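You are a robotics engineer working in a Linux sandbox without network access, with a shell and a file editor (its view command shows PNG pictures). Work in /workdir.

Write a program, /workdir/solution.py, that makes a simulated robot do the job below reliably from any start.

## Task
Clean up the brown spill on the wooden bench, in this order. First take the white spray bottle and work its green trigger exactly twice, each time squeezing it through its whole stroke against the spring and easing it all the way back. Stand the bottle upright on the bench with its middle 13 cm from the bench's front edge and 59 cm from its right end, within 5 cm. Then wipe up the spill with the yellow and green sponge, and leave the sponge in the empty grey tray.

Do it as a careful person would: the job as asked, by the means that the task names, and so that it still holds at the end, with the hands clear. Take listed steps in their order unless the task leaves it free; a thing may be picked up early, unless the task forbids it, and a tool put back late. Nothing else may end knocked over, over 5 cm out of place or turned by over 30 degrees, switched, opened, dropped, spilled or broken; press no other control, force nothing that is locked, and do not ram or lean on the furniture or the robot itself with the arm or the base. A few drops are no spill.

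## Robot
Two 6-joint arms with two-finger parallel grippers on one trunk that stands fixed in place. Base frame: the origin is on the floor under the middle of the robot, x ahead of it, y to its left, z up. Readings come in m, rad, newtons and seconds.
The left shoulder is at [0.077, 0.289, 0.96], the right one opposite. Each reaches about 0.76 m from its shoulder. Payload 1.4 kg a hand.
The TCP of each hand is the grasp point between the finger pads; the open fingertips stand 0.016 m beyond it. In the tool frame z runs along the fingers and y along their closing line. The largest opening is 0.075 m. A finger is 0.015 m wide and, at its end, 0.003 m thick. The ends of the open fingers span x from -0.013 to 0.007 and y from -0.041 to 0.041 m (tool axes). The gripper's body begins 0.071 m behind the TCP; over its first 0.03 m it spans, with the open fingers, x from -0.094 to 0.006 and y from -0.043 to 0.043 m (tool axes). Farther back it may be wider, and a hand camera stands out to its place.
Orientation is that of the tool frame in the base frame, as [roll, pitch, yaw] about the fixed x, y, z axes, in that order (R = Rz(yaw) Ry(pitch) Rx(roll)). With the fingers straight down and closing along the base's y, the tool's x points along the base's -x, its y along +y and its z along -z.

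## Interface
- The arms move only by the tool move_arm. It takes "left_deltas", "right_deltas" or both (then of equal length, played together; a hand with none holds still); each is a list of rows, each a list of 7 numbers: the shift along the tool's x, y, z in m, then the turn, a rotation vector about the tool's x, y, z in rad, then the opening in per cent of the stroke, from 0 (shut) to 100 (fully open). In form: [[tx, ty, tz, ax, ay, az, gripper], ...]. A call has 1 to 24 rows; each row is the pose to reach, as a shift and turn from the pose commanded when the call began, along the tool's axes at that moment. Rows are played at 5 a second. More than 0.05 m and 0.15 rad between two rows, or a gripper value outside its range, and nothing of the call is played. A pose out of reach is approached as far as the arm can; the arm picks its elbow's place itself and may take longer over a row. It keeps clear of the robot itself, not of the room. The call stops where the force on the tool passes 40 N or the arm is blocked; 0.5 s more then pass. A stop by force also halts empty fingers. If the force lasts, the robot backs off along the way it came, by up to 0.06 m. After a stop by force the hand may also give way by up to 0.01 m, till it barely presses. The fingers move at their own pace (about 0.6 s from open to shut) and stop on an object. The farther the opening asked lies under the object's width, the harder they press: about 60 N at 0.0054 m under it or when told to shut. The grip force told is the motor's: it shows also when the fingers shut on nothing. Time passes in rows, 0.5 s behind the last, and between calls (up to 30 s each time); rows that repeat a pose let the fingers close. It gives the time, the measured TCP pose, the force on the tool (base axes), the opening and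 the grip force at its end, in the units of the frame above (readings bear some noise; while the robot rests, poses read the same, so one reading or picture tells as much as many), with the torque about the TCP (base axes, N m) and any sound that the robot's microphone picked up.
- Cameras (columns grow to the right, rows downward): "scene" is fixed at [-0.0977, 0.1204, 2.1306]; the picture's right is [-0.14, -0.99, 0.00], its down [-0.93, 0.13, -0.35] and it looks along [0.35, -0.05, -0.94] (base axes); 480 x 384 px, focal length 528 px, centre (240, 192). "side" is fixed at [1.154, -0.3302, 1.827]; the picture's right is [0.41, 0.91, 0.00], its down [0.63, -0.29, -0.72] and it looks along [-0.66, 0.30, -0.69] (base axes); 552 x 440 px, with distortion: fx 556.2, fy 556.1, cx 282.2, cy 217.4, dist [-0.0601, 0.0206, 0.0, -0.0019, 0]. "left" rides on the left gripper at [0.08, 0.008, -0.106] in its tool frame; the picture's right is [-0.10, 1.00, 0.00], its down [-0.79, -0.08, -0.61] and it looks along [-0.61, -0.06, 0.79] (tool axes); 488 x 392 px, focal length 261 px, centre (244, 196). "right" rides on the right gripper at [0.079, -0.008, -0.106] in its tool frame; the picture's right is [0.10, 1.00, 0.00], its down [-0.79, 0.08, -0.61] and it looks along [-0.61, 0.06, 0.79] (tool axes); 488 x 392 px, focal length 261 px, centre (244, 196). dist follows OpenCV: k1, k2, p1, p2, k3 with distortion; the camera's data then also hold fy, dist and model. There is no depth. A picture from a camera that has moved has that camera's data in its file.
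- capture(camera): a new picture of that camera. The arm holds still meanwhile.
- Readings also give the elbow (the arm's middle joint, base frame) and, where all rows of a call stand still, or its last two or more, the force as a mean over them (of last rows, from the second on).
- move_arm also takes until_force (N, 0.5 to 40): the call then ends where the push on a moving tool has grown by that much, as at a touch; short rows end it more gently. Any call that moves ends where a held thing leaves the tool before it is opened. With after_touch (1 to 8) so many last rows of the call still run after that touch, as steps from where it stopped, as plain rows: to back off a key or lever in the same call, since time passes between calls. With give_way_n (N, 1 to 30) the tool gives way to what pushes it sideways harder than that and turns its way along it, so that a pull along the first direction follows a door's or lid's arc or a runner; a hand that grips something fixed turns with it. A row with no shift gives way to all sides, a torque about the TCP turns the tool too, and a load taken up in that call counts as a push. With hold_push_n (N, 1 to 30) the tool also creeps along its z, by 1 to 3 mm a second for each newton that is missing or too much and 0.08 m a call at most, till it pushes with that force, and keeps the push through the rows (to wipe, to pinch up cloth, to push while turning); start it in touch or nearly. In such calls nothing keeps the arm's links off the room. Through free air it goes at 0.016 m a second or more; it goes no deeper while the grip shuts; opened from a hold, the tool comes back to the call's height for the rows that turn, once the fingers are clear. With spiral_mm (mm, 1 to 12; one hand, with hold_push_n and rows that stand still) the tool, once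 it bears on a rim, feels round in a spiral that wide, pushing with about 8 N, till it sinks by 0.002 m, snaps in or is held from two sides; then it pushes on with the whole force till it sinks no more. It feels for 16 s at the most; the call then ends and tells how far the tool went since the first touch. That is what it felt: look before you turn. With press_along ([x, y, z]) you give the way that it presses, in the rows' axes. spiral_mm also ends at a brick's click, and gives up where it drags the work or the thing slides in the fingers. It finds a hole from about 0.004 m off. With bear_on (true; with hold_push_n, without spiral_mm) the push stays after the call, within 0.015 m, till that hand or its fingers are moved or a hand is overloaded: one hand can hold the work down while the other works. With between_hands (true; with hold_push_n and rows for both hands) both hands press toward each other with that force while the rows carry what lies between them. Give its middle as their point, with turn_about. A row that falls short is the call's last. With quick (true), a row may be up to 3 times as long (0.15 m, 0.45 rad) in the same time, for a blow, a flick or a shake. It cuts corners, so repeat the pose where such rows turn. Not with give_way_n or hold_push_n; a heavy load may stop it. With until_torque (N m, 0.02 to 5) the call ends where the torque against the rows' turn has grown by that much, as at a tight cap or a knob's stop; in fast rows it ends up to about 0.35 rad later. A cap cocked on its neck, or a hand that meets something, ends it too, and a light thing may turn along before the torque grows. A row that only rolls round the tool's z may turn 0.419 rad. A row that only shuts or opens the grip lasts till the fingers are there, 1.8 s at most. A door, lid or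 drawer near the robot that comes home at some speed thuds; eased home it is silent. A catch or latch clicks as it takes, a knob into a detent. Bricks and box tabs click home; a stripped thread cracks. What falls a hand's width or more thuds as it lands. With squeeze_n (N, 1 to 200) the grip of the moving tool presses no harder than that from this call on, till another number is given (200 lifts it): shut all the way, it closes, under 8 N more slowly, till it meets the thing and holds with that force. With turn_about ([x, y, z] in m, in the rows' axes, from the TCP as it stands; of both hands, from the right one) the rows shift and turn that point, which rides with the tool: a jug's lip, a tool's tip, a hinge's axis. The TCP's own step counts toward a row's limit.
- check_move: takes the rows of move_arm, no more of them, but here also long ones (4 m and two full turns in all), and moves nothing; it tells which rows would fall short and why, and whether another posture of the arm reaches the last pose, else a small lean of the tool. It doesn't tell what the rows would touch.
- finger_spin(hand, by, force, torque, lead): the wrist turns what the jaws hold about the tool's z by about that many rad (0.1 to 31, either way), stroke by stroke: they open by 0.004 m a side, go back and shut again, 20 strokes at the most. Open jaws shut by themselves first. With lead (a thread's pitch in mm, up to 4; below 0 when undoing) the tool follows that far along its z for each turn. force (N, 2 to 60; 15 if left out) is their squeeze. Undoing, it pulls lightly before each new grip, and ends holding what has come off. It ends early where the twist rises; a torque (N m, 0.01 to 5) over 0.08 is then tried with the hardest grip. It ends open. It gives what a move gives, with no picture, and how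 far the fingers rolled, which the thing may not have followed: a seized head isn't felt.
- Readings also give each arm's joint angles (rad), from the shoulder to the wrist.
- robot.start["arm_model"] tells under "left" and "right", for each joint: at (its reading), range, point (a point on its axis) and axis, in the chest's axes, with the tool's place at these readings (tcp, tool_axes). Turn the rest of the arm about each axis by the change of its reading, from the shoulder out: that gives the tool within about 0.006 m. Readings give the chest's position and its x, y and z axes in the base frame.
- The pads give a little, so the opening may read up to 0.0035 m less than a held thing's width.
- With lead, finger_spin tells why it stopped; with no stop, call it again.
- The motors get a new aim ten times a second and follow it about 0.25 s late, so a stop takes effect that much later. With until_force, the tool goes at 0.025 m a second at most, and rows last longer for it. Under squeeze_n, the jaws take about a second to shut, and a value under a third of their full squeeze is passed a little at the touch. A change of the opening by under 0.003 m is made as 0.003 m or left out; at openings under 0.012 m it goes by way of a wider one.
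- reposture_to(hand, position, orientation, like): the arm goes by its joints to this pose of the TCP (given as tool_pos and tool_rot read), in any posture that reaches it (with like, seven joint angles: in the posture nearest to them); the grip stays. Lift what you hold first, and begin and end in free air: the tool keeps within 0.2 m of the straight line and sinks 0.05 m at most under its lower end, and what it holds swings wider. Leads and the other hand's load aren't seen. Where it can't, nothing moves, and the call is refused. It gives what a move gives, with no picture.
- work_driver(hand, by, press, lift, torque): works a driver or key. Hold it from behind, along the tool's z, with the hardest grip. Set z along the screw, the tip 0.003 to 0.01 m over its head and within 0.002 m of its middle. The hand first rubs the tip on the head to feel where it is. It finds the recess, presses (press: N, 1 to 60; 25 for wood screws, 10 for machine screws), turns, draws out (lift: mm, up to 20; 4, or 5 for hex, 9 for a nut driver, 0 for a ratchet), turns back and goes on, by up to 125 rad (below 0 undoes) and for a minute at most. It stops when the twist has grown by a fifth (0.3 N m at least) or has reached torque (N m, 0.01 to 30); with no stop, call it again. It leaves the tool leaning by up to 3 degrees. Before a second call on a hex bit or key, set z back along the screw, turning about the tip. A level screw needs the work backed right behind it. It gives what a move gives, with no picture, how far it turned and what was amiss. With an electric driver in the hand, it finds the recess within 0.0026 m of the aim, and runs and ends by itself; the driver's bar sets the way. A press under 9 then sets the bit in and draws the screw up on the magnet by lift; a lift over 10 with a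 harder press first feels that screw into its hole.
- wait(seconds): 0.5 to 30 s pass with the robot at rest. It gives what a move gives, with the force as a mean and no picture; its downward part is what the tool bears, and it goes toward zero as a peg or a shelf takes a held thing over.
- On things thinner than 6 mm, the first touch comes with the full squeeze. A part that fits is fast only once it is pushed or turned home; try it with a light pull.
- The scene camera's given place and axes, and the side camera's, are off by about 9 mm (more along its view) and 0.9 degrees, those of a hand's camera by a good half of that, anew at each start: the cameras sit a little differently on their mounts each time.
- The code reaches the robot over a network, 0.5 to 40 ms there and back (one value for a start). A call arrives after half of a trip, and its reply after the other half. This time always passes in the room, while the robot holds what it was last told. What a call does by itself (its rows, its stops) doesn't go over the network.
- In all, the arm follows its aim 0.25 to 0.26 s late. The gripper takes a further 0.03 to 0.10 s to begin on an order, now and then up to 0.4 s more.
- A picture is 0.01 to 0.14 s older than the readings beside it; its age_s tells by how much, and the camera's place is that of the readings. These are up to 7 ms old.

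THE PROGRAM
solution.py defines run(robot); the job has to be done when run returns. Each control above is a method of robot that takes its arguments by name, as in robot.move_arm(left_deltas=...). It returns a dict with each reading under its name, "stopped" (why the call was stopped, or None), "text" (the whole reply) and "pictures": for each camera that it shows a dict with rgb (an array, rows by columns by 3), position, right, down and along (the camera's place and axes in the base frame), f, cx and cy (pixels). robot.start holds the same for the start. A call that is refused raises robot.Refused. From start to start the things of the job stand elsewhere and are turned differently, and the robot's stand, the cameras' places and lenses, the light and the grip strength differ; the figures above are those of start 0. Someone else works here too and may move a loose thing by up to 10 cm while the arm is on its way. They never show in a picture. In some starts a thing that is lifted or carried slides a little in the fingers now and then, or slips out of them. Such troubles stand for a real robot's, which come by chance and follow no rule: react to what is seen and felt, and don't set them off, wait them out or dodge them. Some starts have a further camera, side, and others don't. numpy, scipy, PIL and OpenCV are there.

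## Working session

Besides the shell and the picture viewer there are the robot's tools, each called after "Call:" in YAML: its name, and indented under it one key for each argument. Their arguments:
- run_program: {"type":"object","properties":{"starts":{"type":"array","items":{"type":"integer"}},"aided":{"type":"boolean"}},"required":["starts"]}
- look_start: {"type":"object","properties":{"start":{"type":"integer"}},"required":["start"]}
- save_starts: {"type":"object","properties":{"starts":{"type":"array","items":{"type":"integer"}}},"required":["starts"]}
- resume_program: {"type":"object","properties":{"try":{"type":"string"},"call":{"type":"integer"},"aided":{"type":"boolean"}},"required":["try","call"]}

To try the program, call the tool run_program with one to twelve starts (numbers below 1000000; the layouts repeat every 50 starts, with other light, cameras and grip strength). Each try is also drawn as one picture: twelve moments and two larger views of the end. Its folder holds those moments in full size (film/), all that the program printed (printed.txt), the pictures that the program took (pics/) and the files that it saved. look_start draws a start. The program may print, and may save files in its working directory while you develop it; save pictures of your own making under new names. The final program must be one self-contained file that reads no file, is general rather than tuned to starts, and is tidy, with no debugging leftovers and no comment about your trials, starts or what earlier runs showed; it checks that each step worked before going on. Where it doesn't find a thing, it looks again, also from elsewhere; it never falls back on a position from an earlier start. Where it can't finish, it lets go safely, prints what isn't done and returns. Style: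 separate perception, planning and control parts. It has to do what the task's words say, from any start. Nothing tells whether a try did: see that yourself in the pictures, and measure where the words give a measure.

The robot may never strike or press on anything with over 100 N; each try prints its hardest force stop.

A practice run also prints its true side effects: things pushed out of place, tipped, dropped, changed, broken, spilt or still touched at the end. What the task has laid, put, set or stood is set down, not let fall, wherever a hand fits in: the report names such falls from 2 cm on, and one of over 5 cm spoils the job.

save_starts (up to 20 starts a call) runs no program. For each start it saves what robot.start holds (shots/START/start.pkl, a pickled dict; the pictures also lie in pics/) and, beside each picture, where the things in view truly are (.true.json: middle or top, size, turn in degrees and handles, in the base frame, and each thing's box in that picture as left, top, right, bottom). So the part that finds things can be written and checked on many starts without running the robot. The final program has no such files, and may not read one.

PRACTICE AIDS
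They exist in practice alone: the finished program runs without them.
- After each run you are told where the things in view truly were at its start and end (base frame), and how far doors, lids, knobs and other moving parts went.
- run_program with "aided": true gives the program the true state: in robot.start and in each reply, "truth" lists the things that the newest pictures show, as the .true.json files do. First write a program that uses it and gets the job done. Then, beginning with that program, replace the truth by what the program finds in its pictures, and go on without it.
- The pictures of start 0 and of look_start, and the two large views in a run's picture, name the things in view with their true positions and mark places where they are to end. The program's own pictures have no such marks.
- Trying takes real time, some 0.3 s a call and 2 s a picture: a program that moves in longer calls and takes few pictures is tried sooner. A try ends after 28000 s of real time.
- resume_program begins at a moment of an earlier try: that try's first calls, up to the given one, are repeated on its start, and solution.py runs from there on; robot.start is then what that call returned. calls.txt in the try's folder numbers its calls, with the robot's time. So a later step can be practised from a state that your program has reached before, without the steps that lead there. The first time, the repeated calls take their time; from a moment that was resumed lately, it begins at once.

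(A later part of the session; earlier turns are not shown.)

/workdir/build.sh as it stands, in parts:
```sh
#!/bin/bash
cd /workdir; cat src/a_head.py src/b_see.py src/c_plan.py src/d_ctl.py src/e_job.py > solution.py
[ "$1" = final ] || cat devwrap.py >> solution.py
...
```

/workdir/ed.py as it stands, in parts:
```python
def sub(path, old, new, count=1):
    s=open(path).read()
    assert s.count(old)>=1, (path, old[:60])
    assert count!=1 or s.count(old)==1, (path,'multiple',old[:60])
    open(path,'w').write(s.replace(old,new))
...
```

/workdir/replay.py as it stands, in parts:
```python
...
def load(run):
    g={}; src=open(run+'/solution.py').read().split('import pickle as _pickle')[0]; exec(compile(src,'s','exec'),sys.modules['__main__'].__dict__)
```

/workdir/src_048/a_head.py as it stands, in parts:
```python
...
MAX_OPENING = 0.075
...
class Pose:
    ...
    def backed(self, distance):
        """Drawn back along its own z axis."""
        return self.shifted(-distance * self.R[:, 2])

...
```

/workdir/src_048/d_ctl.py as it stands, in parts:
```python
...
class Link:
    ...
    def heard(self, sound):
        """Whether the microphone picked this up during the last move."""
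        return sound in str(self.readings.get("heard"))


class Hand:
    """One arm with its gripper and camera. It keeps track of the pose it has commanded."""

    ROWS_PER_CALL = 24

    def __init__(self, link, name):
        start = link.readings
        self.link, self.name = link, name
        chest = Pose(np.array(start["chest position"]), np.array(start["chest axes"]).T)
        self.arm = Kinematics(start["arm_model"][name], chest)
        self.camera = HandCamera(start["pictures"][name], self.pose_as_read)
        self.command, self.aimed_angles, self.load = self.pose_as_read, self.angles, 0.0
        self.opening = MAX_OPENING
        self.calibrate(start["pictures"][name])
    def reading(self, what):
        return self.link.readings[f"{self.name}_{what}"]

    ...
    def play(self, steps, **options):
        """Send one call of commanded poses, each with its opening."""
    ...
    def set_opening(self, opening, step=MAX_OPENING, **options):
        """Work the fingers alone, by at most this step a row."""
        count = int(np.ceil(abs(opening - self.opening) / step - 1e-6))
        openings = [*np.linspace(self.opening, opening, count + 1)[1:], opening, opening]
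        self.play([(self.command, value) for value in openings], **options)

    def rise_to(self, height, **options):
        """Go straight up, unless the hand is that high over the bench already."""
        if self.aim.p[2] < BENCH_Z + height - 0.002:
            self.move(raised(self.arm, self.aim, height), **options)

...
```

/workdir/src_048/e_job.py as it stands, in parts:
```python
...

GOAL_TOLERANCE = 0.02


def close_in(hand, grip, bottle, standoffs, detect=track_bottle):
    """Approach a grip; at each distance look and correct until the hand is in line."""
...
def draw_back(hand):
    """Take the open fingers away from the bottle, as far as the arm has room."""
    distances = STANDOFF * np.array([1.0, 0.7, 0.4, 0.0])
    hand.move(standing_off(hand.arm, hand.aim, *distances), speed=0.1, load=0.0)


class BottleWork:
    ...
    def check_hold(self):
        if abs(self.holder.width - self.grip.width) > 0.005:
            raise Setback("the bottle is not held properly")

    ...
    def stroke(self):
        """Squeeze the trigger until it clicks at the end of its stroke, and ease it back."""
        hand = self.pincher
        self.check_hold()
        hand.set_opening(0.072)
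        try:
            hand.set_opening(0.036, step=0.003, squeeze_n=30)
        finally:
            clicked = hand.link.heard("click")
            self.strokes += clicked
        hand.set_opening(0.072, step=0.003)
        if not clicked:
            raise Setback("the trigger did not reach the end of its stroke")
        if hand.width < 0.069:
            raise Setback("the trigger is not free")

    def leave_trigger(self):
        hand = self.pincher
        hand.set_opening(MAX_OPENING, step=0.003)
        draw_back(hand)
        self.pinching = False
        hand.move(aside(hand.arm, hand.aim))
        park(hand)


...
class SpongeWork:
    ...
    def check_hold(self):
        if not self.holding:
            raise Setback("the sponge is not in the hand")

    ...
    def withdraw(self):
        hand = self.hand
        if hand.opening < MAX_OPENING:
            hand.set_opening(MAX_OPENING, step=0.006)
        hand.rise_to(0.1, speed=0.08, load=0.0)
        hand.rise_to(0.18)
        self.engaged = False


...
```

View /workdir/v/ends050.png

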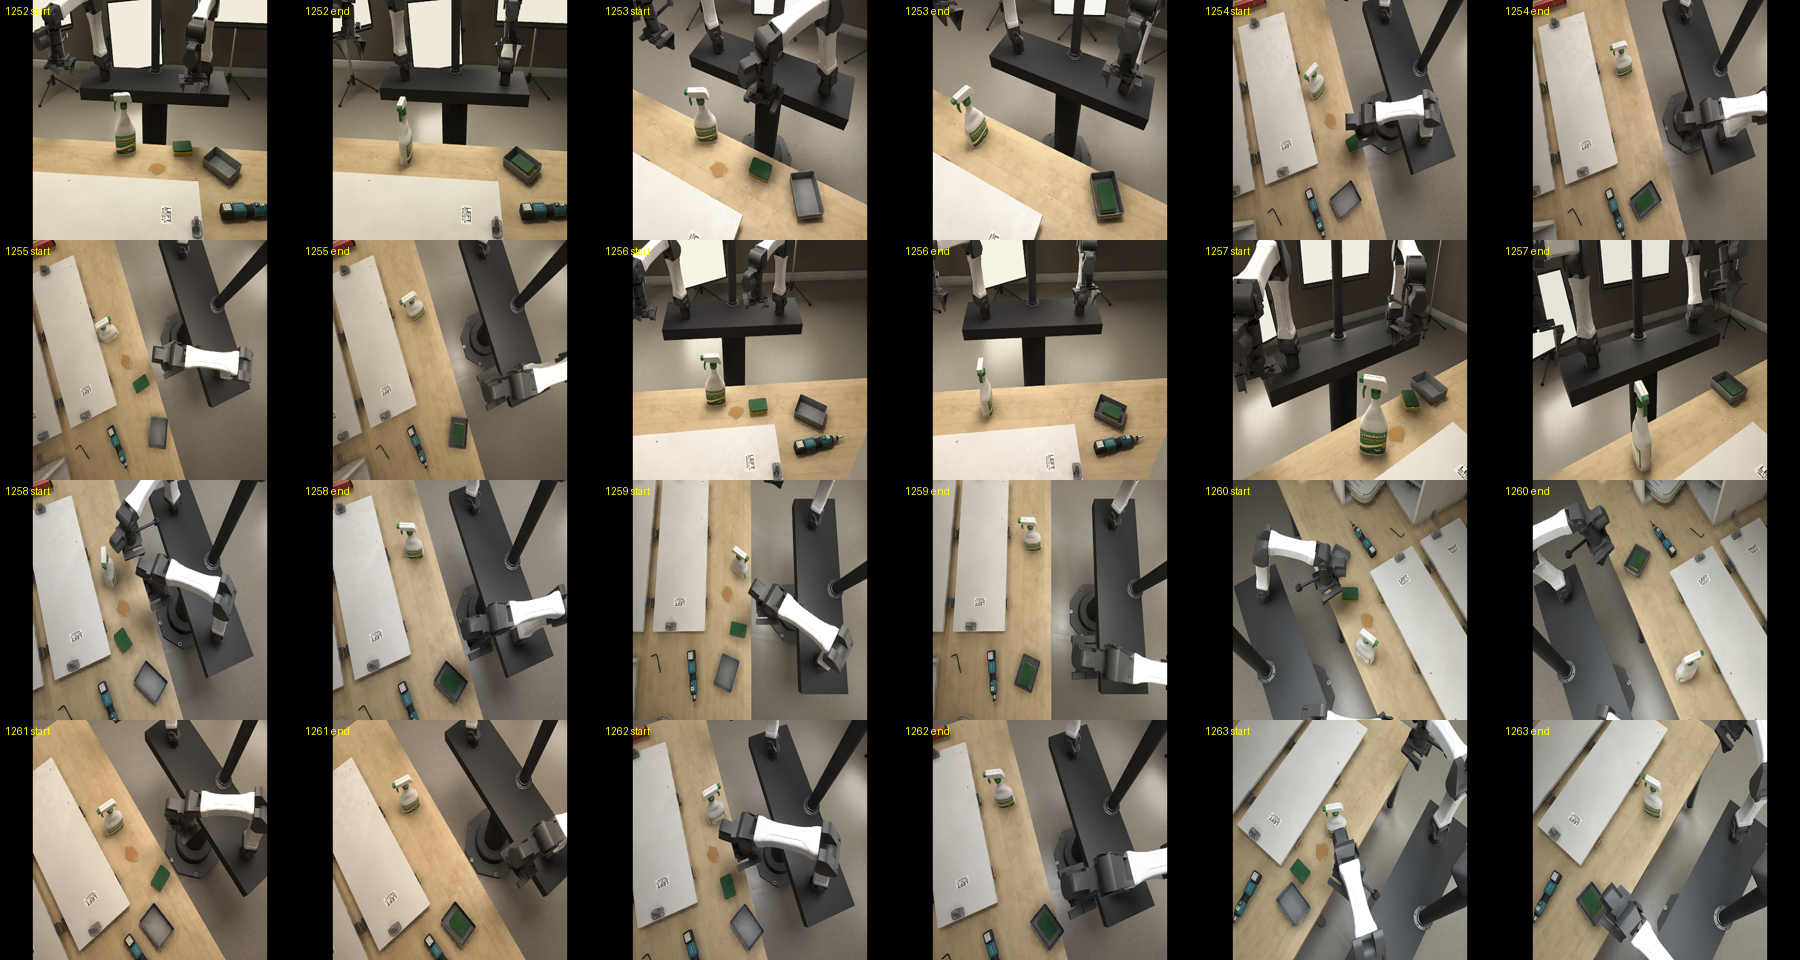

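```bash
cd /workdir && python - <<'E'
import pickle,glob
for d in sorted(glob.glob('runs/048_start*')):
    log=pickle.load(open(d+'/log.pkl','rb'))
    c=[(i,str(r.get('heard'))[:40],round(r['left_gripper_width'],4),round(log[i+1][2]['left_gripper_width'],4)) for i,(n,k,r) in enumerate(log) if 'click' in str(r.get('heard'))]
    print(d[-3:],len(c),c)
E
md5sum solution.py
```

```text
223 3 [(68, 'click', 0.053, 0.0717), (71, 'click', 0.053, 0.07), (72, 'click', 0.07, 0.0748)]
229 3 [(92, 'click', 0.0524, 0.0721), (95, 'click', 0.052, 0.0717), (96, 'click', 0.0717, 0.0748)]
230 2 [(72, 'click', 0.0529, 0.0722), (75, 'click', 0.0527, 0.0724)]
231 3 [(89, 'click', 0.0521, 0.0722), (92, 'click', 0.0519, 0.0715), (93, 'click', 0.0715, 0.0746)]
232 3 [(90, 'click', 0.0523, 0.0716), (91, 'click', 0.0716, 0.0716), (93, 'click', 0.0517, 0.0725)]
233 2 [(92, 'click', 0.0526, 0.0724), (95, 'click', 0.0524, 0.0716)]
234 2 [(74, 'click', 0.053, 0.0724), (77, 'click', 0.0524, 0.0694)]
235 2 [(73, 'click', 0.0528, 0.0716), (76, 'click', 0.0525, 0.0723)]
236 3 [(74, 'click', 0.0518, 0.0722), (75, 'click', 0.0722, 0.0722), (77, 'click', 0.0511, 0.072)]
237 2 [(74, 'click', 0.0524, 0.0721), (77, 'click', 0.052, 0.0721)]
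238 4 [(77, 'click', 0.0518, 0.0695), (78, 'click', 0.0695, 0.0695), (80, 'click', 0.0517, 0.0718), (81, 'click', 0.0718, 0.0749)]
239 2 [(70, 'click', 0.0522, 0.072), (73, 'click', 0.052, 0.0718)]
8d7781b9bfe62fc3b3642bbdf0d4c7a9  solution.py
```

```bash
cd /workdir && cp solution.py final_049.py && python - <<'E'
import pickle,glob,collections,numpy as np
log=pickle.load(open('runs/048_start232/log.pkl','rb'))
for i in range(88,96):
    n,k,r=log[i]
    print(i,n,{a:(np.round(np.array(b)[:,6]*0.75,1).tolist() if 'deltas' in a else b) for a,b in k.items()})
    print('   ',[l for l in r['text'].split('\n') if l.startswith(('heard','t:','left_gripper','left_finger'))])
C=collections.Counter()
for d in sorted(glob.glob('runs/04[568]_start*')+glob.glob('runs/03[25678]_start*')):
    try: log=pickle.load(open(d+'/log.pkl','rb'))
    except Exception: continue
    sq=[i for i,(n,k,r) in enumerate(log) if k.get('squeeze_n')==30]
    C['squeezes per try',len(sq)]+=1
    for i in sq:
        C['squeeze',str(log[i][2].get('heard'))]+=1; C['back',str(log[i+1][2].get('heard'))]+=1
    for i,(n,k,r) in enumerate(log):
        if r.get('heard') and i not in sq and i-1 not in sq: C['other',str(r['heard'])]+=1
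print(C)
E
grep -l "did not reach the end" runs/0*/printed.txt; ls *.py | tr '\n' ' '
```

```text
88 move_arm {'left_deltas': [75.0, 75.0]}
    ['t: 158.4', 'left_gripper_width: 0.075', 'left_finger_force: 0.1']
89 move_arm {'left_deltas': [72.0, 72.0, 72.0]}
    ['t: 159.5', 'left_gripper_width: 0.072', 'left_finger_force: 0.0']
90 move_arm {'left_deltas': [69.0, 66.0, 63.0, 60.0, 57.0, 54.0, 51.0, 48.0, 45.0, 42.0, 39.0, 36.0, 36.0, 36.0], 'squeeze_n': 30}
    ['t: 163.1', 'left_gripper_width: 0.0523', 'left_finger_force: 29.1', 'heard: click']
91 move_arm {'left_deltas': [39.0, 42.0, 45.0, 48.0, 51.0, 54.0, 57.0, 60.0, 63.0, 66.0, 69.0, 72.0, 72.0, 72.0]}
    ['t: 167.4', 'left_gripper_width: 0.0716', 'left_finger_force: 0.1', 'heard: click']
92 move_arm {'left_deltas': [72.0, 72.0]}
    ['t: 168.3', 'left_gripper_width: 0.0716', 'left_finger_force: 0.0']
93 move_arm {'left_deltas': [69.0, 66.0, 63.0, 60.0, 57.0, 54.0, 51.0, 48.0, 45.0, 42.0, 39.0, 36.0, 36.0, 36.0], 'squeeze_n': 30}
    ['t: 171.9', 'left_gripper_width: 0.0517', 'left_finger_force: 28.8', 'heard: click']
94 move_arm {'left_deltas': [39.0, 42.0, 45.0, 48.0, 51.0, 54.0, 57.0, 60.0, 63.0, 66.0, 69.0, 72.0, 72.0, 72.0]}
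    ['t: 175.8', 'left_gripper_width: 0.0725', 'left_finger_force: 0.1']
95 move_arm {'left_deltas': [75.0, 75.0, 75.0]}
    ['t: 176.9', 'left_gripper_width: 0.075', 'left_finger_force: 0.0']
Counter({('squeeze', 'click'): 192, ('back', 'None'): 165, ('squeezes per try', 2): 96, ('back', 'click'): 27, ('other', 'thud, thud'): 2})
an3.py calib.py col.py crop.py dev.py devwrap.py e1.py e10.py e11.py e12.py e2.py e3.py e4.py e5.py e6.py e7.py e8.py e9.py ed.py faults.py final_049.py kin.py lg.py lib.py lib_final.py lint.py mont.py mp.py nv.py ov.py probe1.py probe2.py probe3.py probe4.py reach.py reach2.py replay.py solution.py summ.py t1.py t10.py t11.py t12.py t13.py t14.py t15.py t16.py t17.py t18.py t19.py t2.py t20.py t21.py t22.py t23.py t24.py t25.py t26.py t27.py t28.py t29.py t3.py t30.py t31.py t32.py t33.py t34.py t35.py t36.py t37.py t38.py t39.py t4.py t40.py t41.py t42.py t43.py t44.py t45.py t46.py t47.py t48.py t49.py t5.py t50.py t51.py t52.py t6.py t60.py t7.py t8.py t9.py tips.py tips2.py zoom.py 
```

```bash
cd /workdir && cat > solution.py <<'E'
def run(robot):
    def go(ws, **k):
        r = robot.move_arm(left_deltas=[[0,0,0,0,0,0,w/0.75] for w in ws], **k)
        return r
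    def trig():
        r = robot.capture(camera="left")
        for t in r.get("truth") or []:
            if "trigger" in t["name"]:
                return {k: v for k, v in t.items() if k not in ("name", "box", "size")}
    for rep in range(3):
        r = go([69,66,63,60,57,54,51,48,45,42,39,36,36,36], squeeze_n=30)
        print("squeeze", r["left_gripper_width"], r.get("heard"), trig() if rep == 0 else "")
        out = []
        for w in range(39, 73, 3):
            r = go([w])
            out.append((w, round(1000*r["left_gripper_width"],1), round(r["left_finger_force"]), r.get("heard")))
            if rep == 0 and w >= 48: print("  ", out[-1], trig())
        print(out)
E
```

```text
(no output)
```

Call:
resume_program:
  try: "048_start232"
  call: 89
  aided: true

```text
start 232: the program ran to its end; ended at 206 s after 49 calls; force stops 0; side effects: spray is still touched; sponge was laid on the spill, not wiped over it; picture: runs/051_start232/film.png
truly, at the start (base frame, m): spray bottle trigger middle [0.456, -0.186, 0.945], turned to -0.0 degrees (shut 0.0, open 20.0); spray bottle middle [0.492, -0.184, 0.855], turned 3.0 degrees; bench front strip top [0.45, 0.0, 0.72], turned -90.0 degrees; sponge middle [0.512, 0.09, 0.736]; fittings tray middle [0.419, 0.304, 0.742], turned 158.0 degrees
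truly, at the end (base frame, m): spray bottle trigger middle [0.421, -0.182, 0.965], turned to -0.0 degrees (shut 0.0, open 20.0); spray bottle middle [0.41, -0.218, 0.875], turned -109.0 degrees; bench front strip top [0.45, 0.0, 0.72], turned -90.0 degrees; sponge middle [0.512, 0.09, 0.736]; fittings tray middle [0.419, 0.304, 0.742], turned 158.0 degrees; left door panel middle [0.746, -0.275, 0.78], turned 1.0 degrees; padded batten middle [0.75, -0.365, 0.743], turned -89.0 degrees; padded batten middle [0.75, -0.005, 0.743], turned -91.0 degrees
truly, parts that move: spray bottle trigger turns from 0 (shut) to 20 (open) degrees: -0 at the start, -0 to 20 on the way, -0 at the end
7, -0.19, 0.964], 'handles': [[0.418, -0.186, 0.957]], 'moves': 'turns', 'axis': [-0.95, 0.32, -0.01], 'pivot': [0.418, -0.186, 0.987], 'now': 20.0, 'shut_open': [0.0, 20.0]}
   (54, 54.0, 11, 'click') {'centre': [0.418, -0.189, 0.964], 'handles': [[0.419, -0.184, 0.957]], 'moves': 'turns', 'axis': [-0.95, 0.32, -0.01], 'pivot': [0.418, -0.186, 0.987], 'now': 16.8, 'shut_open': [0.0, 20.0]}
   (57, 58.6, 9, None) {'centre': [0.419, -0.186, 0.964], 'handles': [[0.421, -0.181, 0.958]], 'moves': 'turns', 'axis': [-0.95, 0.32, -0.01], 'pivot': [0.419, -0.187, 0.987], 'now': 8.3, 'shut_open': [0.0, 20.0]}
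   (60, 59.2, 8, None) {'centre': [0.42, -0.186, 0.964], 'handles': [[0.422, -0.18, 0.958]], 'moves': 'turns', 'axis': [-0.95, 0.32, -0.02], 'pivot': [0.419, -0.187, 0.988], 'now': 6.8, 'shut_open': [0.0, 20.0]}
   (63, 63.2, 0, None) {'centre': [0.42, -0.184, 0.964], 'handles': [[0.423, -0.177, 0.959]], 'moves': 'turns', 'axis': [-0.95, 0.32, -0.02], 'pivot': [0.419, -0.187, 0.987], 'now': -0.0, 'shut_open': [0.0, 20.0]}
   (66, 66.4, 0, None) {'centre': [0.42, -0.184, 0.964], 'handles': [[0.423, -0.177, 0.959]], 'moves': 'turns', 'axis': [-0.95, 0.32, -0.02], 'pivot': [0.419, -0.187, 0.987], 'now': -0.0, 'shut_open': [0.0, 20.0]}
   (69, 69.3, 0, None) {'centre': [0.42, -0.184, 0.964], 'handles': [[0.423, -0.177, 0.959]], 'moves': 'turns', 'axis': [-0.95, 0.32, -0.02], 'pivot': [0.419, -0.187, 0.987], 'now': -0.0, 'shut_open': [0.0, 20.0]}
   (72, 72.2, 0, None) {'centre': [0.42, -0.184, 0.964], 'handles': [[0.423, -0.177, 0.959]], 'moves': 'turns', 'axis': [-0.95, 0.32, -0.02], 'pivot': [0.419, -0.187, 0.987], 'now': -0.0, 'shut_open': [0.0, 20.0]}
[(39, 52.3, 29, None), (42, 52.3, 29, None), (45, 52.3, 29, None), (48, 52.3, 29, None), (51, 52.5, 19, None), (54, 54.0, 11, 'click'), (57, 58.6, 9, None), (60, 59.2, 8, None), (63, 63.2, 0, None), (66, 66.4, 0, None), (69, 69.3, 0, None), (72, 72.2, 0, None)]
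squeeze 0.0517 click 
[(39, 51.7, 28, None), (42, 51.7, 29, None), (45, 51.7, 28, None), (48, 51.7, 29, None), (51, 51.9, 14, None), (54, 53.8, 12, None), (57, 56.7, 9, None), (60, 59.4, 8, None), (63, 63.4, 0, None), (66, 66.4, 0, None), (69, 69.3, 0, None), (72, 72.5, 0, None)]
squeeze 0.0514 click 
[(39, 51.4, 29, None), (42, 51.4, 29, None), (45, 51.4, 29, None), (48, 51.4, 29, None), (51, 51.9, 12, None), (54, 54.2, 11, None), (57, 56.9, 9, None), (60, 59.4, 8, None), (63, 62.8, 2, None), (66, 65.7, 0, None), (69, 68.9, 0, None), (72, 71.8, 0, None)]
```

```bash
cd /workdir && cat > solution.py <<'E'
def run(robot):
    def go(ws, **k):
        r = robot.move_arm(left_deltas=[[0,0,0,0,0,0,w/0.75] for w in ws], **k)
        a = [t["now"] for t in r.get("truth") or [] if "trigger" in t["name"]]
        return f"{ws[-1]}:{1000*r['left_gripper_width']:.1f}/{a[0] if a else None}{'*' if r.get('heard') else ''}"
    robot.capture(camera="left")
    go([72], squeeze_n=30)
    for off in (0, 1, 2):
        print("down", *[go([w + off]) for w in (63, 60, 57, 54, 51, 48, 45)])
        print("up  ", *[go([w + off]) for w in (51, 54, 57, 60, 63, 66)])
    go([60]); go([45])
    for back in (53, 54, 55, 56, 57, 58, 59, 60, 62):
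        print("part", go([50]), go([back]), go([45]))
    go([72])
E
```

```text
(no output)
```

Call:
resume_program:
  try: "048_start232"
  call: 89
  aided: true

```text
start 232: the program ran to its end; ended at 237 s after 71 calls; force stops 0; side effects: spray is still touched; sponge was laid on the spill, not wiped over it; picture: runs/052_start232/film.png
truly, at the start (base frame, m): spray bottle trigger middle [0.456, -0.186, 0.945], turned to -0.0 degrees (shut 0.0, open 20.0); spray bottle middle [0.492, -0.184, 0.855], turned 3.0 degrees; bench front strip top [0.45, 0.0, 0.72], turned -90.0 degrees; sponge middle [0.512, 0.09, 0.736]; fittings tray middle [0.419, 0.304, 0.742], turned 158.0 degrees
truly, at the end (base frame, m): spray bottle trigger middle [0.407, -0.18, 0.946], turned to -0.0 degrees (shut 0.0, open 20.0); spray bottle middle [0.389, -0.214, 0.856], turned -109.0 degrees; bench front strip top [0.45, 0.0, 0.72], turned -90.0 degrees; sponge middle [0.512, 0.09, 0.736]; fittings tray middle [0.419, 0.304, 0.742], turned 158.0 degrees; left door panel middle [0.746, -0.275, 0.78], turned 1.0 degrees; padded batten middle [0.75, -0.365, 0.743], turned -89.0 degrees; padded batten middle [0.75, -0.005, 0.743], turned -91.0 degrees
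truly, parts that move: spray bottle trigger turns from 0 (shut) to 20 (open) degrees: -0 at the start, -0 to 20 on the way, -0 at the end
down 63:61.9/2.9 60:60.9/4.6* 57:57.8/10.6 54:54.6/16.4 51:52.7/20.0 48:52.5/20.0 45:52.5/20.0
up   51:52.7/20.0 54:54.6/16.6* 57:56.9/12.4 60:59.8/7.1 63:63.6/-0.0 66:66.8/-0.0
down 64:64.3/-0.0 61:60.7/6.7 58:57.3/13.0* 55:54.4/18.5 52:53.6/20.0 49:53.3/20.0 46:53.3/20.0
up   52:53.6/20.0 55:52.9/20.0 58:59.2/8.0 61:59.4/7.9 64:64.5/-0.0 67:67.4/-0.0
down 65:64.5/-0.0 62:62.6/1.8 59:59.2/8.5 56:52.7/20.0* 53:52.9/19.6 50:52.5/20.0 47:52.5/20.0
up   53:53.8/17.2 56:52.1/20.0 59:58.6/7.8 62:61.1/2.7 65:65.1/-0.0 68:68.3/-0.0
part 50:52.1/20.0 53:54.0/16.4 45:51.9/20.0
part 50:51.9/20.0 54:54.6/15.0 45:51.9/20.0
part 50:51.9/20.0 55:55.4/13.5* 45:51.7/20.0
part 50:51.9/20.0 56:56.5/11.6 45:51.7/20.0
part 50:51.7/20.0 57:56.5/11.2* 45:51.4/20.0
part 50:51.7/20.0 58:58.0/8.6 45:51.4/20.0
part 50:51.7/20.0 59:60.1/4.4 45:51.4/20.0
part 50:51.4/20.0 60:59.6/4.9 45:51.2/20.0
part 50:51.4/20.0 62:60.9/2.5 45:51.2/20.0*
```

```bash
cd /workdir && cat > solution.py <<'E'
def run(robot):
    def show(r):
        a = [t["now"] for t in r.get("truth") or [] if "trigger" in t["name"]]
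        return f"{1000*r['left_gripper_width']:.1f}/{a[0] if a else None}/{r['left_finger_force']:.0f}{'*'*str(r.get('heard')).count('click')}"
    def go(ws, **k):
        return f"{ws[-1]}:" + show(robot.move_arm(left_deltas=[[0,0,0,0,0,0,w/0.75] for w in ws], **k))
    robot.capture(camera="left")
    for sq in (30, 200):
        go([72], squeeze_n=sq)
        print("squeeze", sq, go([66, 63, 60, 57, 54, 51, 49]))
        for w in (53, 56, 59):
            print("  ", go([w]), *[show(robot.wait(seconds=0.5)) for _ in range(6)])
        print("  ", go([62, 65, 68, 72]))
E
```

```text
(no output)
```

Call:
resume_program:
  try: "048_start232"
  call: 89
  aided: true

```text
start 232: the program ran to its end; ended at 211 s after 49 calls; force stops 0; side effects: spray is still touched; sponge was laid on the spill, not wiped over it; picture: runs/053_start232/film.png
truly, at the start (base frame, m): spray bottle trigger middle [0.456, -0.186, 0.945], turned to -0.0 degrees (shut 0.0, open 20.0); spray bottle middle [0.492, -0.184, 0.855], turned 3.0 degrees; bench front strip top [0.45, 0.0, 0.72], turned -90.0 degrees; sponge middle [0.512, 0.09, 0.736]; fittings tray middle [0.419, 0.304, 0.742], turned 158.0 degrees
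truly, at the end (base frame, m): spray bottle trigger middle [0.421, -0.183, 0.964], turned to -0.0 degrees (shut 0.0, open 20.0); spray bottle middle [0.41, -0.219, 0.874], turned -109.0 degrees; bench front strip top [0.45, 0.0, 0.72], turned -90.0 degrees; sponge middle [0.512, 0.09, 0.736]; fittings tray middle [0.419, 0.304, 0.742], turned 158.0 degrees; left door panel middle [0.746, -0.275, 0.78], turned 1.0 degrees; padded batten middle [0.75, -0.365, 0.743], turned -89.0 degrees; padded batten middle [0.75, -0.005, 0.743], turned -91.0 degrees
truly, parts that move: spray bottle trigger turns from 0 (shut) to 20 (open) degrees: -0 at the start, -0 to 20 on the way, -0 at the end
squeeze 30 49:52.3/20.0/30*
   53:51.9/20.0/52 51.9/20.0/52 51.9/20.0/52 51.9/20.0/51 51.9/20.0/52 51.9/20.0/52 51.9/20.0/52
   56:56.1/12.8/11 56.1/12.8/10 56.1/12.9/10 56.1/12.9/10 56.1/12.9/10 56.1/12.9/10 56.1/12.9/10
   59:58.8/7.9/8 58.8/7.9/8 58.8/7.9/9 58.8/7.9/8 58.8/7.9/9 58.8/7.9/8 58.8/7.9/9
   72:71.6/-0.0/0
squeeze 200 49:51.7/20.0/35*
   53:54.4/15.2/11 54.4/15.3/11 54.4/15.3/11 54.4/15.3/11 54.4/15.3/11 54.4/15.3/11 54.4/15.4/11
   56:54.4/15.4/10 54.4/15.4/11 54.4/15.4/11 54.4/15.4/11 54.4/15.4/11 54.4/15.4/11 54.4/15.4/10
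   59:58.8/6.9/8 58.8/7.0/9 58.8/7.0/9 58.8/7.0/9 58.8/7.0/9 58.8/7.1/9 58.8/7.1/9
   72:71.4/-0.0/0
```

```bash
cd /workdir && cat > solution.py <<'E'
import numpy as np, collections
def run(robot):
    def go(ws, **k):
        return robot.move_arm(left_deltas=[[0,0,0,0,0,0,float(w)/0.75] for w in ws], **k)
    res = collections.defaultdict(list)
    for rep in range(25):
        for step in (3, 4, 4.5, 6, 9):
            n = int(round(36/step))
            a = go([*np.linspace(72, 36, n+1)[1:], 36, 36], squeeze_n=30)
            b = go([*np.linspace(36, 72, n+1)[1:], 72, 72])
            res[step].append((str(a.get("heard")), str(b.get("heard")), a["left_gripper_width"], a["left_finger_force"], b["left_gripper_width"]))
    for step, v in res.items():
        print(step, collections.Counter(x[:2] for x in v), np.round(np.percentile([x[2:] for x in v], [0, 100], axis=0), 4).tolist())
E
```

```text
(no output)
```

Call:
resume_program:
  try: "048_start232"
  call: 89
  aided: false

```text
start 232: the program ran to its end; ended at 949 s after 250 calls; force stops 0; side effects: spray is still touched; sponge was laid on the spill, not wiped over it; picture: runs/054_start232/film.png
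truly, at the start (base frame, m): spray bottle trigger middle [0.456, -0.186, 0.945], turned to -0.0 degrees (shut 0.0, open 20.0); spray bottle middle [0.492, -0.184, 0.855], turned 3.0 degrees; bench front strip top [0.45, 0.0, 0.72], turned -90.0 degrees; sponge middle [0.512, 0.09, 0.736]; fittings tray middle [0.419, 0.304, 0.742], turned 158.0 degrees
truly, at the end (base frame, m): spray bottle trigger middle [0.41, -0.185, 0.945], turned to -0.0 degrees (shut 0.0, open 20.0); spray bottle middle [0.394, -0.22, 0.856], turned -109.0 degrees; bench front strip top [0.45, 0.0, 0.72], turned -90.0 degrees; sponge middle [0.512, 0.09, 0.736]; fittings tray middle [0.419, 0.304, 0.742], turned 158.0 degrees; left door panel middle [0.746, -0.275, 0.78], turned 1.0 degrees; padded batten middle [0.75, -0.365, 0.743], turned -89.0 degrees; padded batten middle [0.75, -0.005, 0.743], turned -91.0 degrees
truly, parts that move: spray bottle trigger turns from 0 (shut) to 20 (open) degrees: -0 at the start, -0 to 20 on the way, -0 at the end
3 Counter({('click', 'None'): 16, ('click', 'click'): 9}) [[0.0508, 26.5, 0.0693], [0.0538, 30.0, 0.0725]]
4 Counter({('click', 'click'): 13, ('click', 'None'): 12}) [[0.0508, 27.4, 0.0714], [0.0538, 30.2, 0.0725]]
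4.5 Counter({('click', 'None'): 17, ('click', 'click'): 8}) [[0.0506, 28.2, 0.0716], [0.054, 30.0, 0.0725]]
6 Counter({('click', 'None'): 21, ('click', 'click'): 4}) [[0.0508, 26.5, 0.0714], [0.054, 30.2, 0.0725]]
9 Counter({('click', 'None'): 20, ('click', 'click'): 5}) [[0.0508, 11.1, 0.0714], [0.054, 30.2, 0.0725]]
```

```bash
cd /workdir && cat > solution.py <<'E'
import numpy as np, collections
def run(robot):
    def go(ws, **k):
        return robot.move_arm(left_deltas=[[0,0,0,0,0,0,float(w)/0.75] for w in ws], **k)
    res = collections.defaultdict(list)
    ways = {
      "direct30": lambda w: [go([72, 72])],
      "direct200": lambda w: [go([72, 72], squeeze_n=200)],
      "step3_200": lambda w: [go([*np.arange(w, 70, 3.0), 72, 72], squeeze_n=200)],
      "step3.5_200": lambda w: [go([*np.arange(w, 70, 3.5), 72, 72], squeeze_n=200)],
      "step6.5_200": lambda w: [go([*np.arange(w, 70, 6.5), 72, 72], squeeze_n=200)],
    }
    for rep in range(25):
        for name, way in ways.items():
            a = go([*np.linspace(72, 36, 7)[1:], 36, 36], squeeze_n=30)
            bs = way(1000 * a["left_gripper_width"])
            res[name].append((str(a.get("heard")), str([b.get("heard") for b in bs]), a["left_gripper_width"], a["left_finger_force"], bs[-1]["left_gripper_width"]))
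    for step, v in res.items():
        print(step, collections.Counter(x[:2] for x in v), np.round(np.percentile([x[2:] for x in v], [0, 100], axis=0), 4).tolist())
    robot.capture(camera="left")
E
```

```text
(no output)
```

Call:
resume_program:
  try: "048_start232"
  call: 89
  aided: false

```text
start 232: the program ran to its end; ended at 732 s after 251 calls; force stops 0; side effects: spray is still touched; sponge was laid on the spill, not wiped over it; picture: runs/055_start232/film.png
truly, at the start (base frame, m): spray bottle trigger middle [0.456, -0.186, 0.945], turned to -0.0 degrees (shut 0.0, open 20.0); spray bottle middle [0.492, -0.184, 0.855], turned 3.0 degrees; bench front strip top [0.45, 0.0, 0.72], turned -90.0 degrees; sponge middle [0.512, 0.09, 0.736]; fittings tray middle [0.419, 0.304, 0.742], turned 158.0 degrees
truly, at the end (base frame, m): spray bottle trigger middle [0.405, -0.179, 0.946], turned to -0.0 degrees (shut 0.0, open 20.0); spray bottle middle [0.389, -0.213, 0.856], turned -108.0 degrees; bench front strip top [0.45, 0.0, 0.72], turned -90.0 degrees; sponge middle [0.512, 0.09, 0.736]; fittings tray middle [0.419, 0.304, 0.742], turned 158.0 degrees; left door panel middle [0.746, -0.275, 0.78], turned 1.0 degrees; padded batten middle [0.75, -0.365, 0.743], turned -89.0 degrees; padded batten middle [0.75, -0.005, 0.743], turned -91.0 degrees
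truly, parts that move: spray bottle trigger turns from 0 (shut) to 20 (open) degrees: -0 at the start, -0 to 20 on the way, -0 at the end
direct30 Counter({('click', '[None]'): 25}) [[0.051, 26.0, 0.0714], [0.054, 29.8, 0.0725]]
direct200 Counter({('click', '[None]'): 24, ('None', '[None]'): 1}) [[0.051, 9.1, 0.0714], [0.0596, 29.9, 0.0725]]
step3_200 Counter({('click', '[None]'): 20, ('click', "['click']"): 5}) [[0.0512, 26.1, 0.0695], [0.054, 30.5, 0.0725]]
step3.5_200 Counter({('click', '[None]'): 17, ('click', "['click']"): 8}) [[0.051, 11.2, 0.0695], [0.054, 30.2, 0.0725]]
step6.5_200 Counter({('click', '[None]'): 22, ('click', "['click']"): 3}) [[0.0508, 25.3, 0.0714], [0.054, 29.7, 0.0725]]
```

```bash
cd /workdir && cat > solution.py <<'E'
import numpy as np, collections
def run(robot):
    def go(ws, dz=0.0, roll=0.0, **k):
        n = len(ws)
        return robot.move_arm(left_deltas=[[0,0,dz*(i+1),0,0,roll*(i+1),float(w)/0.75] for i, w in enumerate(ws)], **k)
    def wig(ws, dz, **k):
        return robot.move_arm(left_deltas=[[0,0,dz*((len(ws)-i+1)%2),0,0,0,float(w)/0.75] for i, w in enumerate(ws)], **k)
    res = collections.defaultdict(list)
    ways = {
      "wiggle0.3": lambda w: [wig([*np.arange(w, 70, 3.2), 72, 72], 0.0003)],
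      "wiggle1.2": lambda w: [wig([*np.arange(w, 70, 3.2), 72, 72], 0.0012)],
      "wiggle1.2 fine": lambda w: [wig([*np.arange(w, 70, 1.5), 72, 72], 0.0012)],
      "force5": lambda w: [go([36] * 8, squeeze_n=5), go([72, 72])],
      "force2": lambda w: [go([0] * 8, squeeze_n=2), go([72, 72])],
    }
    for rep in range(20):
        for name, way in ways.items():
            a = go([*np.linspace(72, 36, 13)[1:], 36, 36], squeeze_n=30)
            bs = way(1000 * a["left_gripper_width"])
            res[name].append((str(a.get("heard")), str([b.get("heard") for b in bs]), a["left_gripper_width"], a["left_finger_force"], bs[0]["left_gripper_width"], bs[0]["left_finger_force"], bs[0]["t"] - a["t"]))
    for step, v in res.items():
        print(step, collections.Counter(x[:2] for x in v), np.round(np.percentile([x[2:] for x in v], [0, 100], axis=0), 4).tolist())
E
```

```text
(no output)
```

Call:
resume_program:
  try: "048_start232"
  call: 89
  aided: false

```text
start 232: the program ran to its end; ended at 832 s after 240 calls; force stops 0; side effects: spray is still touched; sponge was laid on the spill, not wiped over it; picture: runs/056_start232/film.png
truly, at the start (base frame, m): spray bottle trigger middle [0.456, -0.186, 0.945], turned to -0.0 degrees (shut 0.0, open 20.0); spray bottle middle [0.492, -0.184, 0.855], turned 3.0 degrees; bench front strip top [0.45, 0.0, 0.72], turned -90.0 degrees; sponge middle [0.512, 0.09, 0.736]; fittings tray middle [0.419, 0.304, 0.742], turned 158.0 degrees
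truly, at the end (base frame, m): spray bottle trigger middle [0.419, -0.182, 0.962], turned to -0.0 degrees (shut 0.0, open 20.0); spray bottle middle [0.407, -0.217, 0.871], turned -109.0 degrees; bench front strip top [0.45, 0.0, 0.72], turned -90.0 degrees; sponge middle [0.512, 0.09, 0.736]; fittings tray middle [0.419, 0.304, 0.742], turned 158.0 degrees; left door panel middle [0.746, -0.275, 0.78], turned 1.0 degrees; padded batten middle [0.75, -0.365, 0.743], turned -89.0 degrees; padded batten middle [0.75, -0.005, 0.743], turned -91.0 degrees
truly, parts that move: spray bottle trigger turns from 0 (shut) to 20 (open) degrees: -0 at the start, -0 to 20 on the way, -0 at the end
wiggle0.3 Counter({('click', '[None]'): 19, ('click', "['click']"): 1}) [[0.0514, 27.7, 0.0714, 0.0, 2.1], [0.0523, 29.6, 0.0725, 0.2, 3.5]]
wiggle1.2 Counter({('click', '[None]'): 20}) [[0.0512, 27.1, 0.0714, 0.0, 2.1], [0.0521, 29.3, 0.0725, 0.1, 2.1]]
wiggle1.2 fine Counter({('click', '[None]'): 19, ('click', "['click']"): 1}) [[0.0512, 26.5, 0.0693, 0.0, 3.5], [0.0519, 29.5, 0.0725, 0.2, 4.3]]
force5 Counter({('click', '[None, None]'): 20}) [[0.0512, 26.4, 0.0559, 9.0, 2.1], [0.0519, 29.7, 0.0571, 10.3, 2.6]]
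force2 Counter({('click', '[None, None]'): 20}) [[0.0514, 27.9, 0.0582, 7.6, 2.1], [0.0523, 29.6, 0.059, 8.8, 2.3]]
```

```bash
cd /workdir && cat > solution.py <<'E'
import numpy as np, collections
def run(robot):
    def go(a, b, n, dz, **k):
        ws = np.linspace(a, b, n + 1)[1:]
        rows = [[0,0,-dz*((i+1)%2),0,0,0,float(w)/0.75] for i, w in enumerate(ws)]
        return robot.move_arm(left_deltas=rows + [rows[-1]] * 2, **k)
    res = collections.defaultdict(list)
    ways = {"A": ((12, 0), (12, 0.0015)), "B": ((10, 0.0015), (10, 0.0015)), "C": ((22, 0.0015), (22, 0.0015))}
    t = robot.start["t"]
    for rep in range(40):
        for name, (down, up) in ways.items():
            a = go(72, 36, *down, squeeze_n=30)
            b = go(36, 72, *up)
            res[name].append((str(a.get("heard")), str(b.get("heard")), a["left_gripper_width"], a["left_finger_force"], b["left_gripper_width"], a["t"] - t, b["t"] - a["t"]))
            t = b["t"]
    for step, v in res.items():
        print(step, collections.Counter(x[:2] for x in v), np.round(np.percentile([x[2:] for x in v], [0, 100], axis=0), 4).tolist())
E
```

```text
(no output)
```

Call:
resume_program:
  try: "048_start232"
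  call: 89
  aided: false

```text
start 232: the program ran to its end; ended at 1092 s after 240 calls; force stops 0; side effects: spray is still touched; sponge was laid on the spill, not wiped over it; picture: runs/057_start232/film.png
truly, at the start (base frame, m): spray bottle trigger middle [0.456, -0.186, 0.945], turned to -0.0 degrees (shut 0.0, open 20.0); spray bottle middle [0.492, -0.184, 0.855], turned 3.0 degrees; bench front strip top [0.45, 0.0, 0.72], turned -90.0 degrees; sponge middle [0.512, 0.09, 0.736]; fittings tray middle [0.419, 0.304, 0.742], turned 158.0 degrees
truly, at the end (base frame, m): spray bottle trigger middle [0.419, -0.182, 0.963], turned to -0.0 degrees (shut 0.0, open 20.0); spray bottle middle [0.408, -0.215, 0.872], turned -109.0 degrees; bench front strip top [0.45, 0.0, 0.72], turned -90.0 degrees; sponge middle [0.512, 0.09, 0.736]; fittings tray middle [0.419, 0.304, 0.742], turned 158.0 degrees; left door panel middle [0.746, -0.275, 0.78], turned 1.0 degrees; padded batten middle [0.75, -0.365, 0.743], turned -89.0 degrees; padded batten middle [0.75, -0.005, 0.743], turned -91.0 degrees
truly, parts that move: spray bottle trigger turns from 0 (shut) to 20 (open) degrees: -0 at the start, -0 to 20 on the way, -0 at the end
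A Counter({('click', 'None'): 39, ('click', 'click'): 1}) [[0.0508, 25.3, 0.0695, 3.3, 3.3], [0.0523, 30.7, 0.0725, 4.5, 3.3]]
B Counter({('click', 'None'): 40}) [[0.0506, 25.2, 0.0714, 2.9, 2.9], [0.0519, 29.8, 0.0725, 2.9, 3.0]]
C Counter({('click', 'None'): 40}) [[0.0508, 25.5, 0.0699, 5.3, 5.3], [0.0519, 29.5, 0.0725, 5.4, 5.4]]
```

Call:
resume_program:
  try: "048_start238"
  call: 76
  aided: false

```text
start 238: the program ran to its end; ended at 1064 s after 240 calls; force stops 0; side effects: spray is still touched; sponge was laid on the spill, not wiped over it; picture: runs/058_start238/film.png
truly, at the start (base frame, m): spray bottle trigger middle [0.545, -0.235, 0.945], turned to -0.0 degrees (shut 0.0, open 20.0); spray bottle middle [0.532, -0.2, 0.855], turned 111.0 degrees; bench front strip top [0.45, 0.05, 0.72], turned -90.0 degrees; sponge middle [0.449, 0.151, 0.736]; fittings tray middle [0.42, 0.286, 0.742], turned -90.0 degrees
truly, at the end (base frame, m): spray bottle trigger middle [0.443, -0.141, 0.963], turned to -0.0 degrees (shut 0.0, open 20.0); spray bottle middle [0.437, -0.171, 0.871], turned -102.0 degrees; bench front strip top [0.45, 0.05, 0.72], turned -90.0 degrees; sponge middle [0.449, 0.151, 0.736]; fittings tray middle [0.42, 0.286, 0.742], turned -90.0 degrees; left door panel middle [0.746, -0.225, 0.78], turned 1.0 degrees; padded batten middle [0.75, -0.315, 0.743], turned -89.0 degrees; padded batten middle [0.75, 0.045, 0.743], turned -91.0 degrees
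truly, parts that move: spray bottle trigger turns from 0 (shut) to 20 (open) degrees: -0 at the start, -0 to 20 on the way, -0 at the end
A Counter({('click', 'None'): 39, ('click', 'click'): 1}) [[0.0482, 27.8, 0.0695, 3.3, 3.3], [0.0518, 30.3, 0.0724, 4.0, 3.4]]
B Counter({('click', 'None'): 39, ('click', 'click'): 1}) [[0.0484, 25.6, 0.0715, 2.9, 2.9], [0.0517, 30.7, 0.0725, 3.0, 3.0]]
C Counter({('click', 'None'): 40}) [[0.0484, 28.5, 0.0698, 5.3, 5.3], [0.0513, 30.5, 0.0725, 5.4, 5.4]]
```

```bash
cd /workdir && python - <<'E'
import pickle,glob,numpy as np
v=[]
for d in sorted(glob.glob('runs/04[568]_start*')+glob.glob('runs/03[25678]_start*')):
    try: log=pickle.load(open(d+'/log.pkl','rb'))
    except Exception: continue
    v+=[(r['left_gripper_width'],r['left_finger_force']) for n,k,r in log if k.get('squeeze_n')==30]
v=np.array(v); print(np.percentile(v,[0,1,5,50,95,99,100],axis=0).round(4).T)
from ed import sub,between
sub('src/d_ctl.py','''    def rise_to(self, height, **options):''','''    def ease_opening(self, opening, **options):
        """Work the fingers slowly against a spring.

        The hand sways a little, as loaded fingers that move alone hunt to and fro on their way.
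        """
        poses = [self.command.backed(self.SWAY), self.command] * (self.ROWS_PER_CALL // 2 - 1)
        openings = np.linspace(self.width, opening, len(poses) + 1)[1:]
        self.play([*zip(poses, openings), *[(self.command, opening)] * 2], **options)

    def rise_to(self, height, **options):''')
sub('src/d_ctl.py','''    ROWS_PER_CALL = 24
''','''    ROWS_PER_CALL = 24
    SWAY = 0.0015
''')
sub('src/e_job.py','''        """Squeeze the trigger until it clicks at the end of its stroke, and ease it back."""
        hand = self.pincher
        self.check_hold()
        hand.set_opening(0.072)
        try:
            hand.set_opening(0.036, step=0.003, squeeze_n=30)
        finally:
            clicked = hand.link.heard("click")
            self.strokes += clicked
        hand.set_opening(0.072, step=0.003)
        if not clicked:
''','''        """Squeeze the trigger past its click until its stop is felt, and ease it back."""
        hand = self.pincher
        self.check_hold()
        try:
            hand.ease_opening(0.036, squeeze_n=TRIGGER_SQUEEZE)
        finally:
            whole = hand.link.heard("click") and hand.reading("finger_force") > BEYOND_SPRING
            self.strokes += whole
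        hand.ease_opening(MAX_OPENING)
        if not whole:
''')
sub('src/e_job.py','''        hand.set_opening(MAX_OPENING, step=0.003)
        draw_back(hand)
''','''        if hand.opening < MAX_OPENING:
            hand.ease_opening(MAX_OPENING)
        draw_back(hand)
''')
sub('src/e_job.py','''GOAL_TOLERANCE = 0.02
''','''GOAL_TOLERANCE = 0.02
TRIGGER_SQUEEZE = 30.0
BEYOND_SPRING = 17.0    # a grip force that only the trigger's stop can bear
''')
E
./build.sh final; python lint.py; cat >> solution.py <<'E'

def run(robot):
    import collections
    class H(Hand):
        def __init__(self, link, name):
            self.link, self.name = link, name
            self.command, self.opening = self.pose_as_read, MAX_OPENING
    class L(Link):
        def __init__(self, robot):
            self.robot, self.readings = robot, robot.start
            self.hands = H(self, "left"), H(self, "right")
    link = L(robot); hand = link.hands[0]; v = []
    for rep in range(100):
        t = link.readings["t"]
        hand.ease_opening(0.036, squeeze_n=30); a = link.readings
        hand.ease_opening(MAX_OPENING); b = link.readings
        v.append((str(a.get("heard")), str(b.get("heard")), a["left_gripper_width"], a["left_finger_force"], b["left_gripper_width"], a["t"] - t, b["t"] - a["t"]))
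    print(collections.Counter(x[:2] for x in v), np.round(np.percentile([x[2:] for x in v], [0, 100], axis=0), 4).tolist())
E
```

```text
[[ 0.0425  0.05    0.0513  0.0522  0.053   0.0532  0.0534]
 [ 8.1    23.297  25.8    27.5    29.9    30.8    31.    ]]
unused def run 1862
unused arg far_to_near _eye
```

Call:
resume_program:
  try: "048_start232"
  call: 88
  aided: false

```text
start 232: the program crashed; ended at 915 s after 143 calls; force stops 0; side effects: spray is still touched; spray trigger is still touched; sponge was laid on the spill, not wiped over it; picture: runs/059_start232/film.png
truly, at the start (base frame, m): spray bottle trigger middle [0.456, -0.186, 0.945], turned to -0.0 degrees (shut 0.0, open 20.0); spray bottle middle [0.492, -0.184, 0.855], turned 3.0 degrees; bench front strip top [0.45, 0.0, 0.72], turned -90.0 degrees; sponge middle [0.512, 0.09, 0.736]; fittings tray middle [0.419, 0.304, 0.742], turned 158.0 degrees
truly, at the end (base frame, m): spray bottle trigger middle [0.417, -0.184, 0.963], turned to 7.6 degrees (shut 0.0, open 20.0); spray bottle middle [0.407, -0.215, 0.872], turned -109.0 degrees; bench front strip top [0.45, 0.0, 0.72], turned -90.0 degrees; sponge middle [0.512, 0.09, 0.736]; fittings tray middle [0.419, 0.304, 0.742], turned 158.0 degrees; left door panel middle [0.746, -0.275, 0.78], turned 1.0 degrees; padded batten middle [0.75, -0.365, 0.743], turned -89.0 degrees; padded batten middle [0.75, -0.005, 0.743], turned -91.0 degrees
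truly, parts that move: spray bottle trigger turns from 0 (shut) to 20 (open) degrees: -0 at the start, -0 to 20 on the way, 7.6 at the end
Traceback (most recent call last):
  File "solution.py", line 1894, in run
    hand.ease_opening(0.036, squeeze_n=30); a = link.readings
    ~~~~~~~~~~~~~~~~~^^^^^^^^^^^^^^^^^^^^^
  File "solution.py", line 1374, in ease_opening
    self.play([*zip(poses, openings), *[(self.command, opening)] * 2], **options)
    ~~~~~~~~~^^^^^^^^^^^^^^^^^^^^^^^^^^^^^^^^^^^^^^^^^^^^^^^^^^^^^^^^^^^^^^^^^^^^
  File "solution.py", line 1335, in play
    self.fall_back()
    ~~~~~~~~~~~~~~^^
  File "solution.py", line 1343, in fall_back
    self.aimed_angles = self.angles
                        ^^^^^^^^^^^
  File "solution.py", line 1264, in angles
    return np.array(self.reading("joint angles"))[self.arm.joints]
                                                  ^^^^^^^^
AttributeError: 'H' object has no attribute 'arm'. Did you mean: 'aim'?
```

Call:
resume_program:
  try: "048_start238"
  call: 75
  aided: false

```text
start 238: the program ran to its end; ended at 1196 s after 200 calls; force stops 0; side effects: spray is still touched; sponge was laid on the spill, not wiped over it; picture: runs/060_start238/film.png
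truly, at the start (base frame, m): spray bottle trigger middle [0.545, -0.235, 0.945], turned to -0.0 degrees (shut 0.0, open 20.0); spray bottle middle [0.532, -0.2, 0.855], turned 111.0 degrees; bench front strip top [0.45, 0.05, 0.72], turned -90.0 degrees; sponge middle [0.449, 0.151, 0.736]; fittings tray middle [0.42, 0.286, 0.742], turned -90.0 degrees
truly, at the end (base frame, m): spray bottle trigger middle [0.442, -0.14, 0.962], turned to -0.0 degrees (shut 0.0, open 20.0); spray bottle middle [0.436, -0.169, 0.869], turned -102.0 degrees; bench front strip top [0.45, 0.05, 0.72], turned -90.0 degrees; sponge middle [0.449, 0.151, 0.736]; fittings tray middle [0.42, 0.286, 0.742], turned -90.0 degrees; left door panel middle [0.746, -0.225, 0.78], turned 1.0 degrees; padded batten middle [0.75, -0.315, 0.743], turned -89.0 degrees; padded batten middle [0.75, 0.045, 0.743], turned -91.0 degrees
truly, parts that move: spray bottle trigger turns from 0 (shut) to 20 (open) degrees: -0 at the start, -0 to 20 on the way, -0 at the end
Counter({('click', 'None'): 96, ('click', 'click'): 4}) [[0.0502, 25.7, 0.0725, 5.3, 5.3], [0.052, 30.3, 0.0751, 5.4, 5.4]]
```

Call:
resume_program:
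  try: "048_start231"
  call: 87
  aided: false

```text
start 231: the program ran to its end; ended at 1214 s after 200 calls; force stops 0; side effects: spray is still touched; sponge was laid on the spill, not wiped over it; picture: runs/061_start231/film.png
truly, at the start (base frame, m): spray bottle trigger middle [0.461, -0.121, 0.945], turned to -0.0 degrees (shut 0.0, open 20.0); spray bottle middle [0.487, -0.096, 0.855], turned 44.0 degrees; bench front strip top [0.5, 0.1, 0.72], turned -90.0 degrees; sponge middle [0.419, 0.3, 0.736]; fittings tray middle [0.573, 0.37, 0.742], turned 145.0 degrees
truly, at the end (base frame, m): spray bottle trigger middle [0.496, -0.096, 0.962], turned to -0.0 degrees (shut 0.0, open 20.0); spray bottle middle [0.49, -0.127, 0.87], turned -99.0 degrees; bench front strip top [0.5, 0.1, 0.72], turned -90.0 degrees; sponge middle [0.419, 0.3, 0.736]; fittings tray middle [0.573, 0.37, 0.742], turned 145.0 degrees; left door panel middle [0.796, -0.175, 0.78], turned 1.0 degrees; padded batten middle [0.8, -0.265, 0.743], turned -89.0 degrees; padded batten middle [0.8, 0.095, 0.743], turned -91.0 degrees
truly, parts that move: spray bottle trigger turns from 0 (shut) to 20 (open) degrees: -0 at the start, -0 to 20 on the way, -0 at the end
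Counter({('click', 'None'): 93, ('click', 'click'): 7}) [[0.0506, 25.7, 0.0726, 5.3, 5.3], [0.0524, 30.2, 0.075, 5.4, 5.4]]
```

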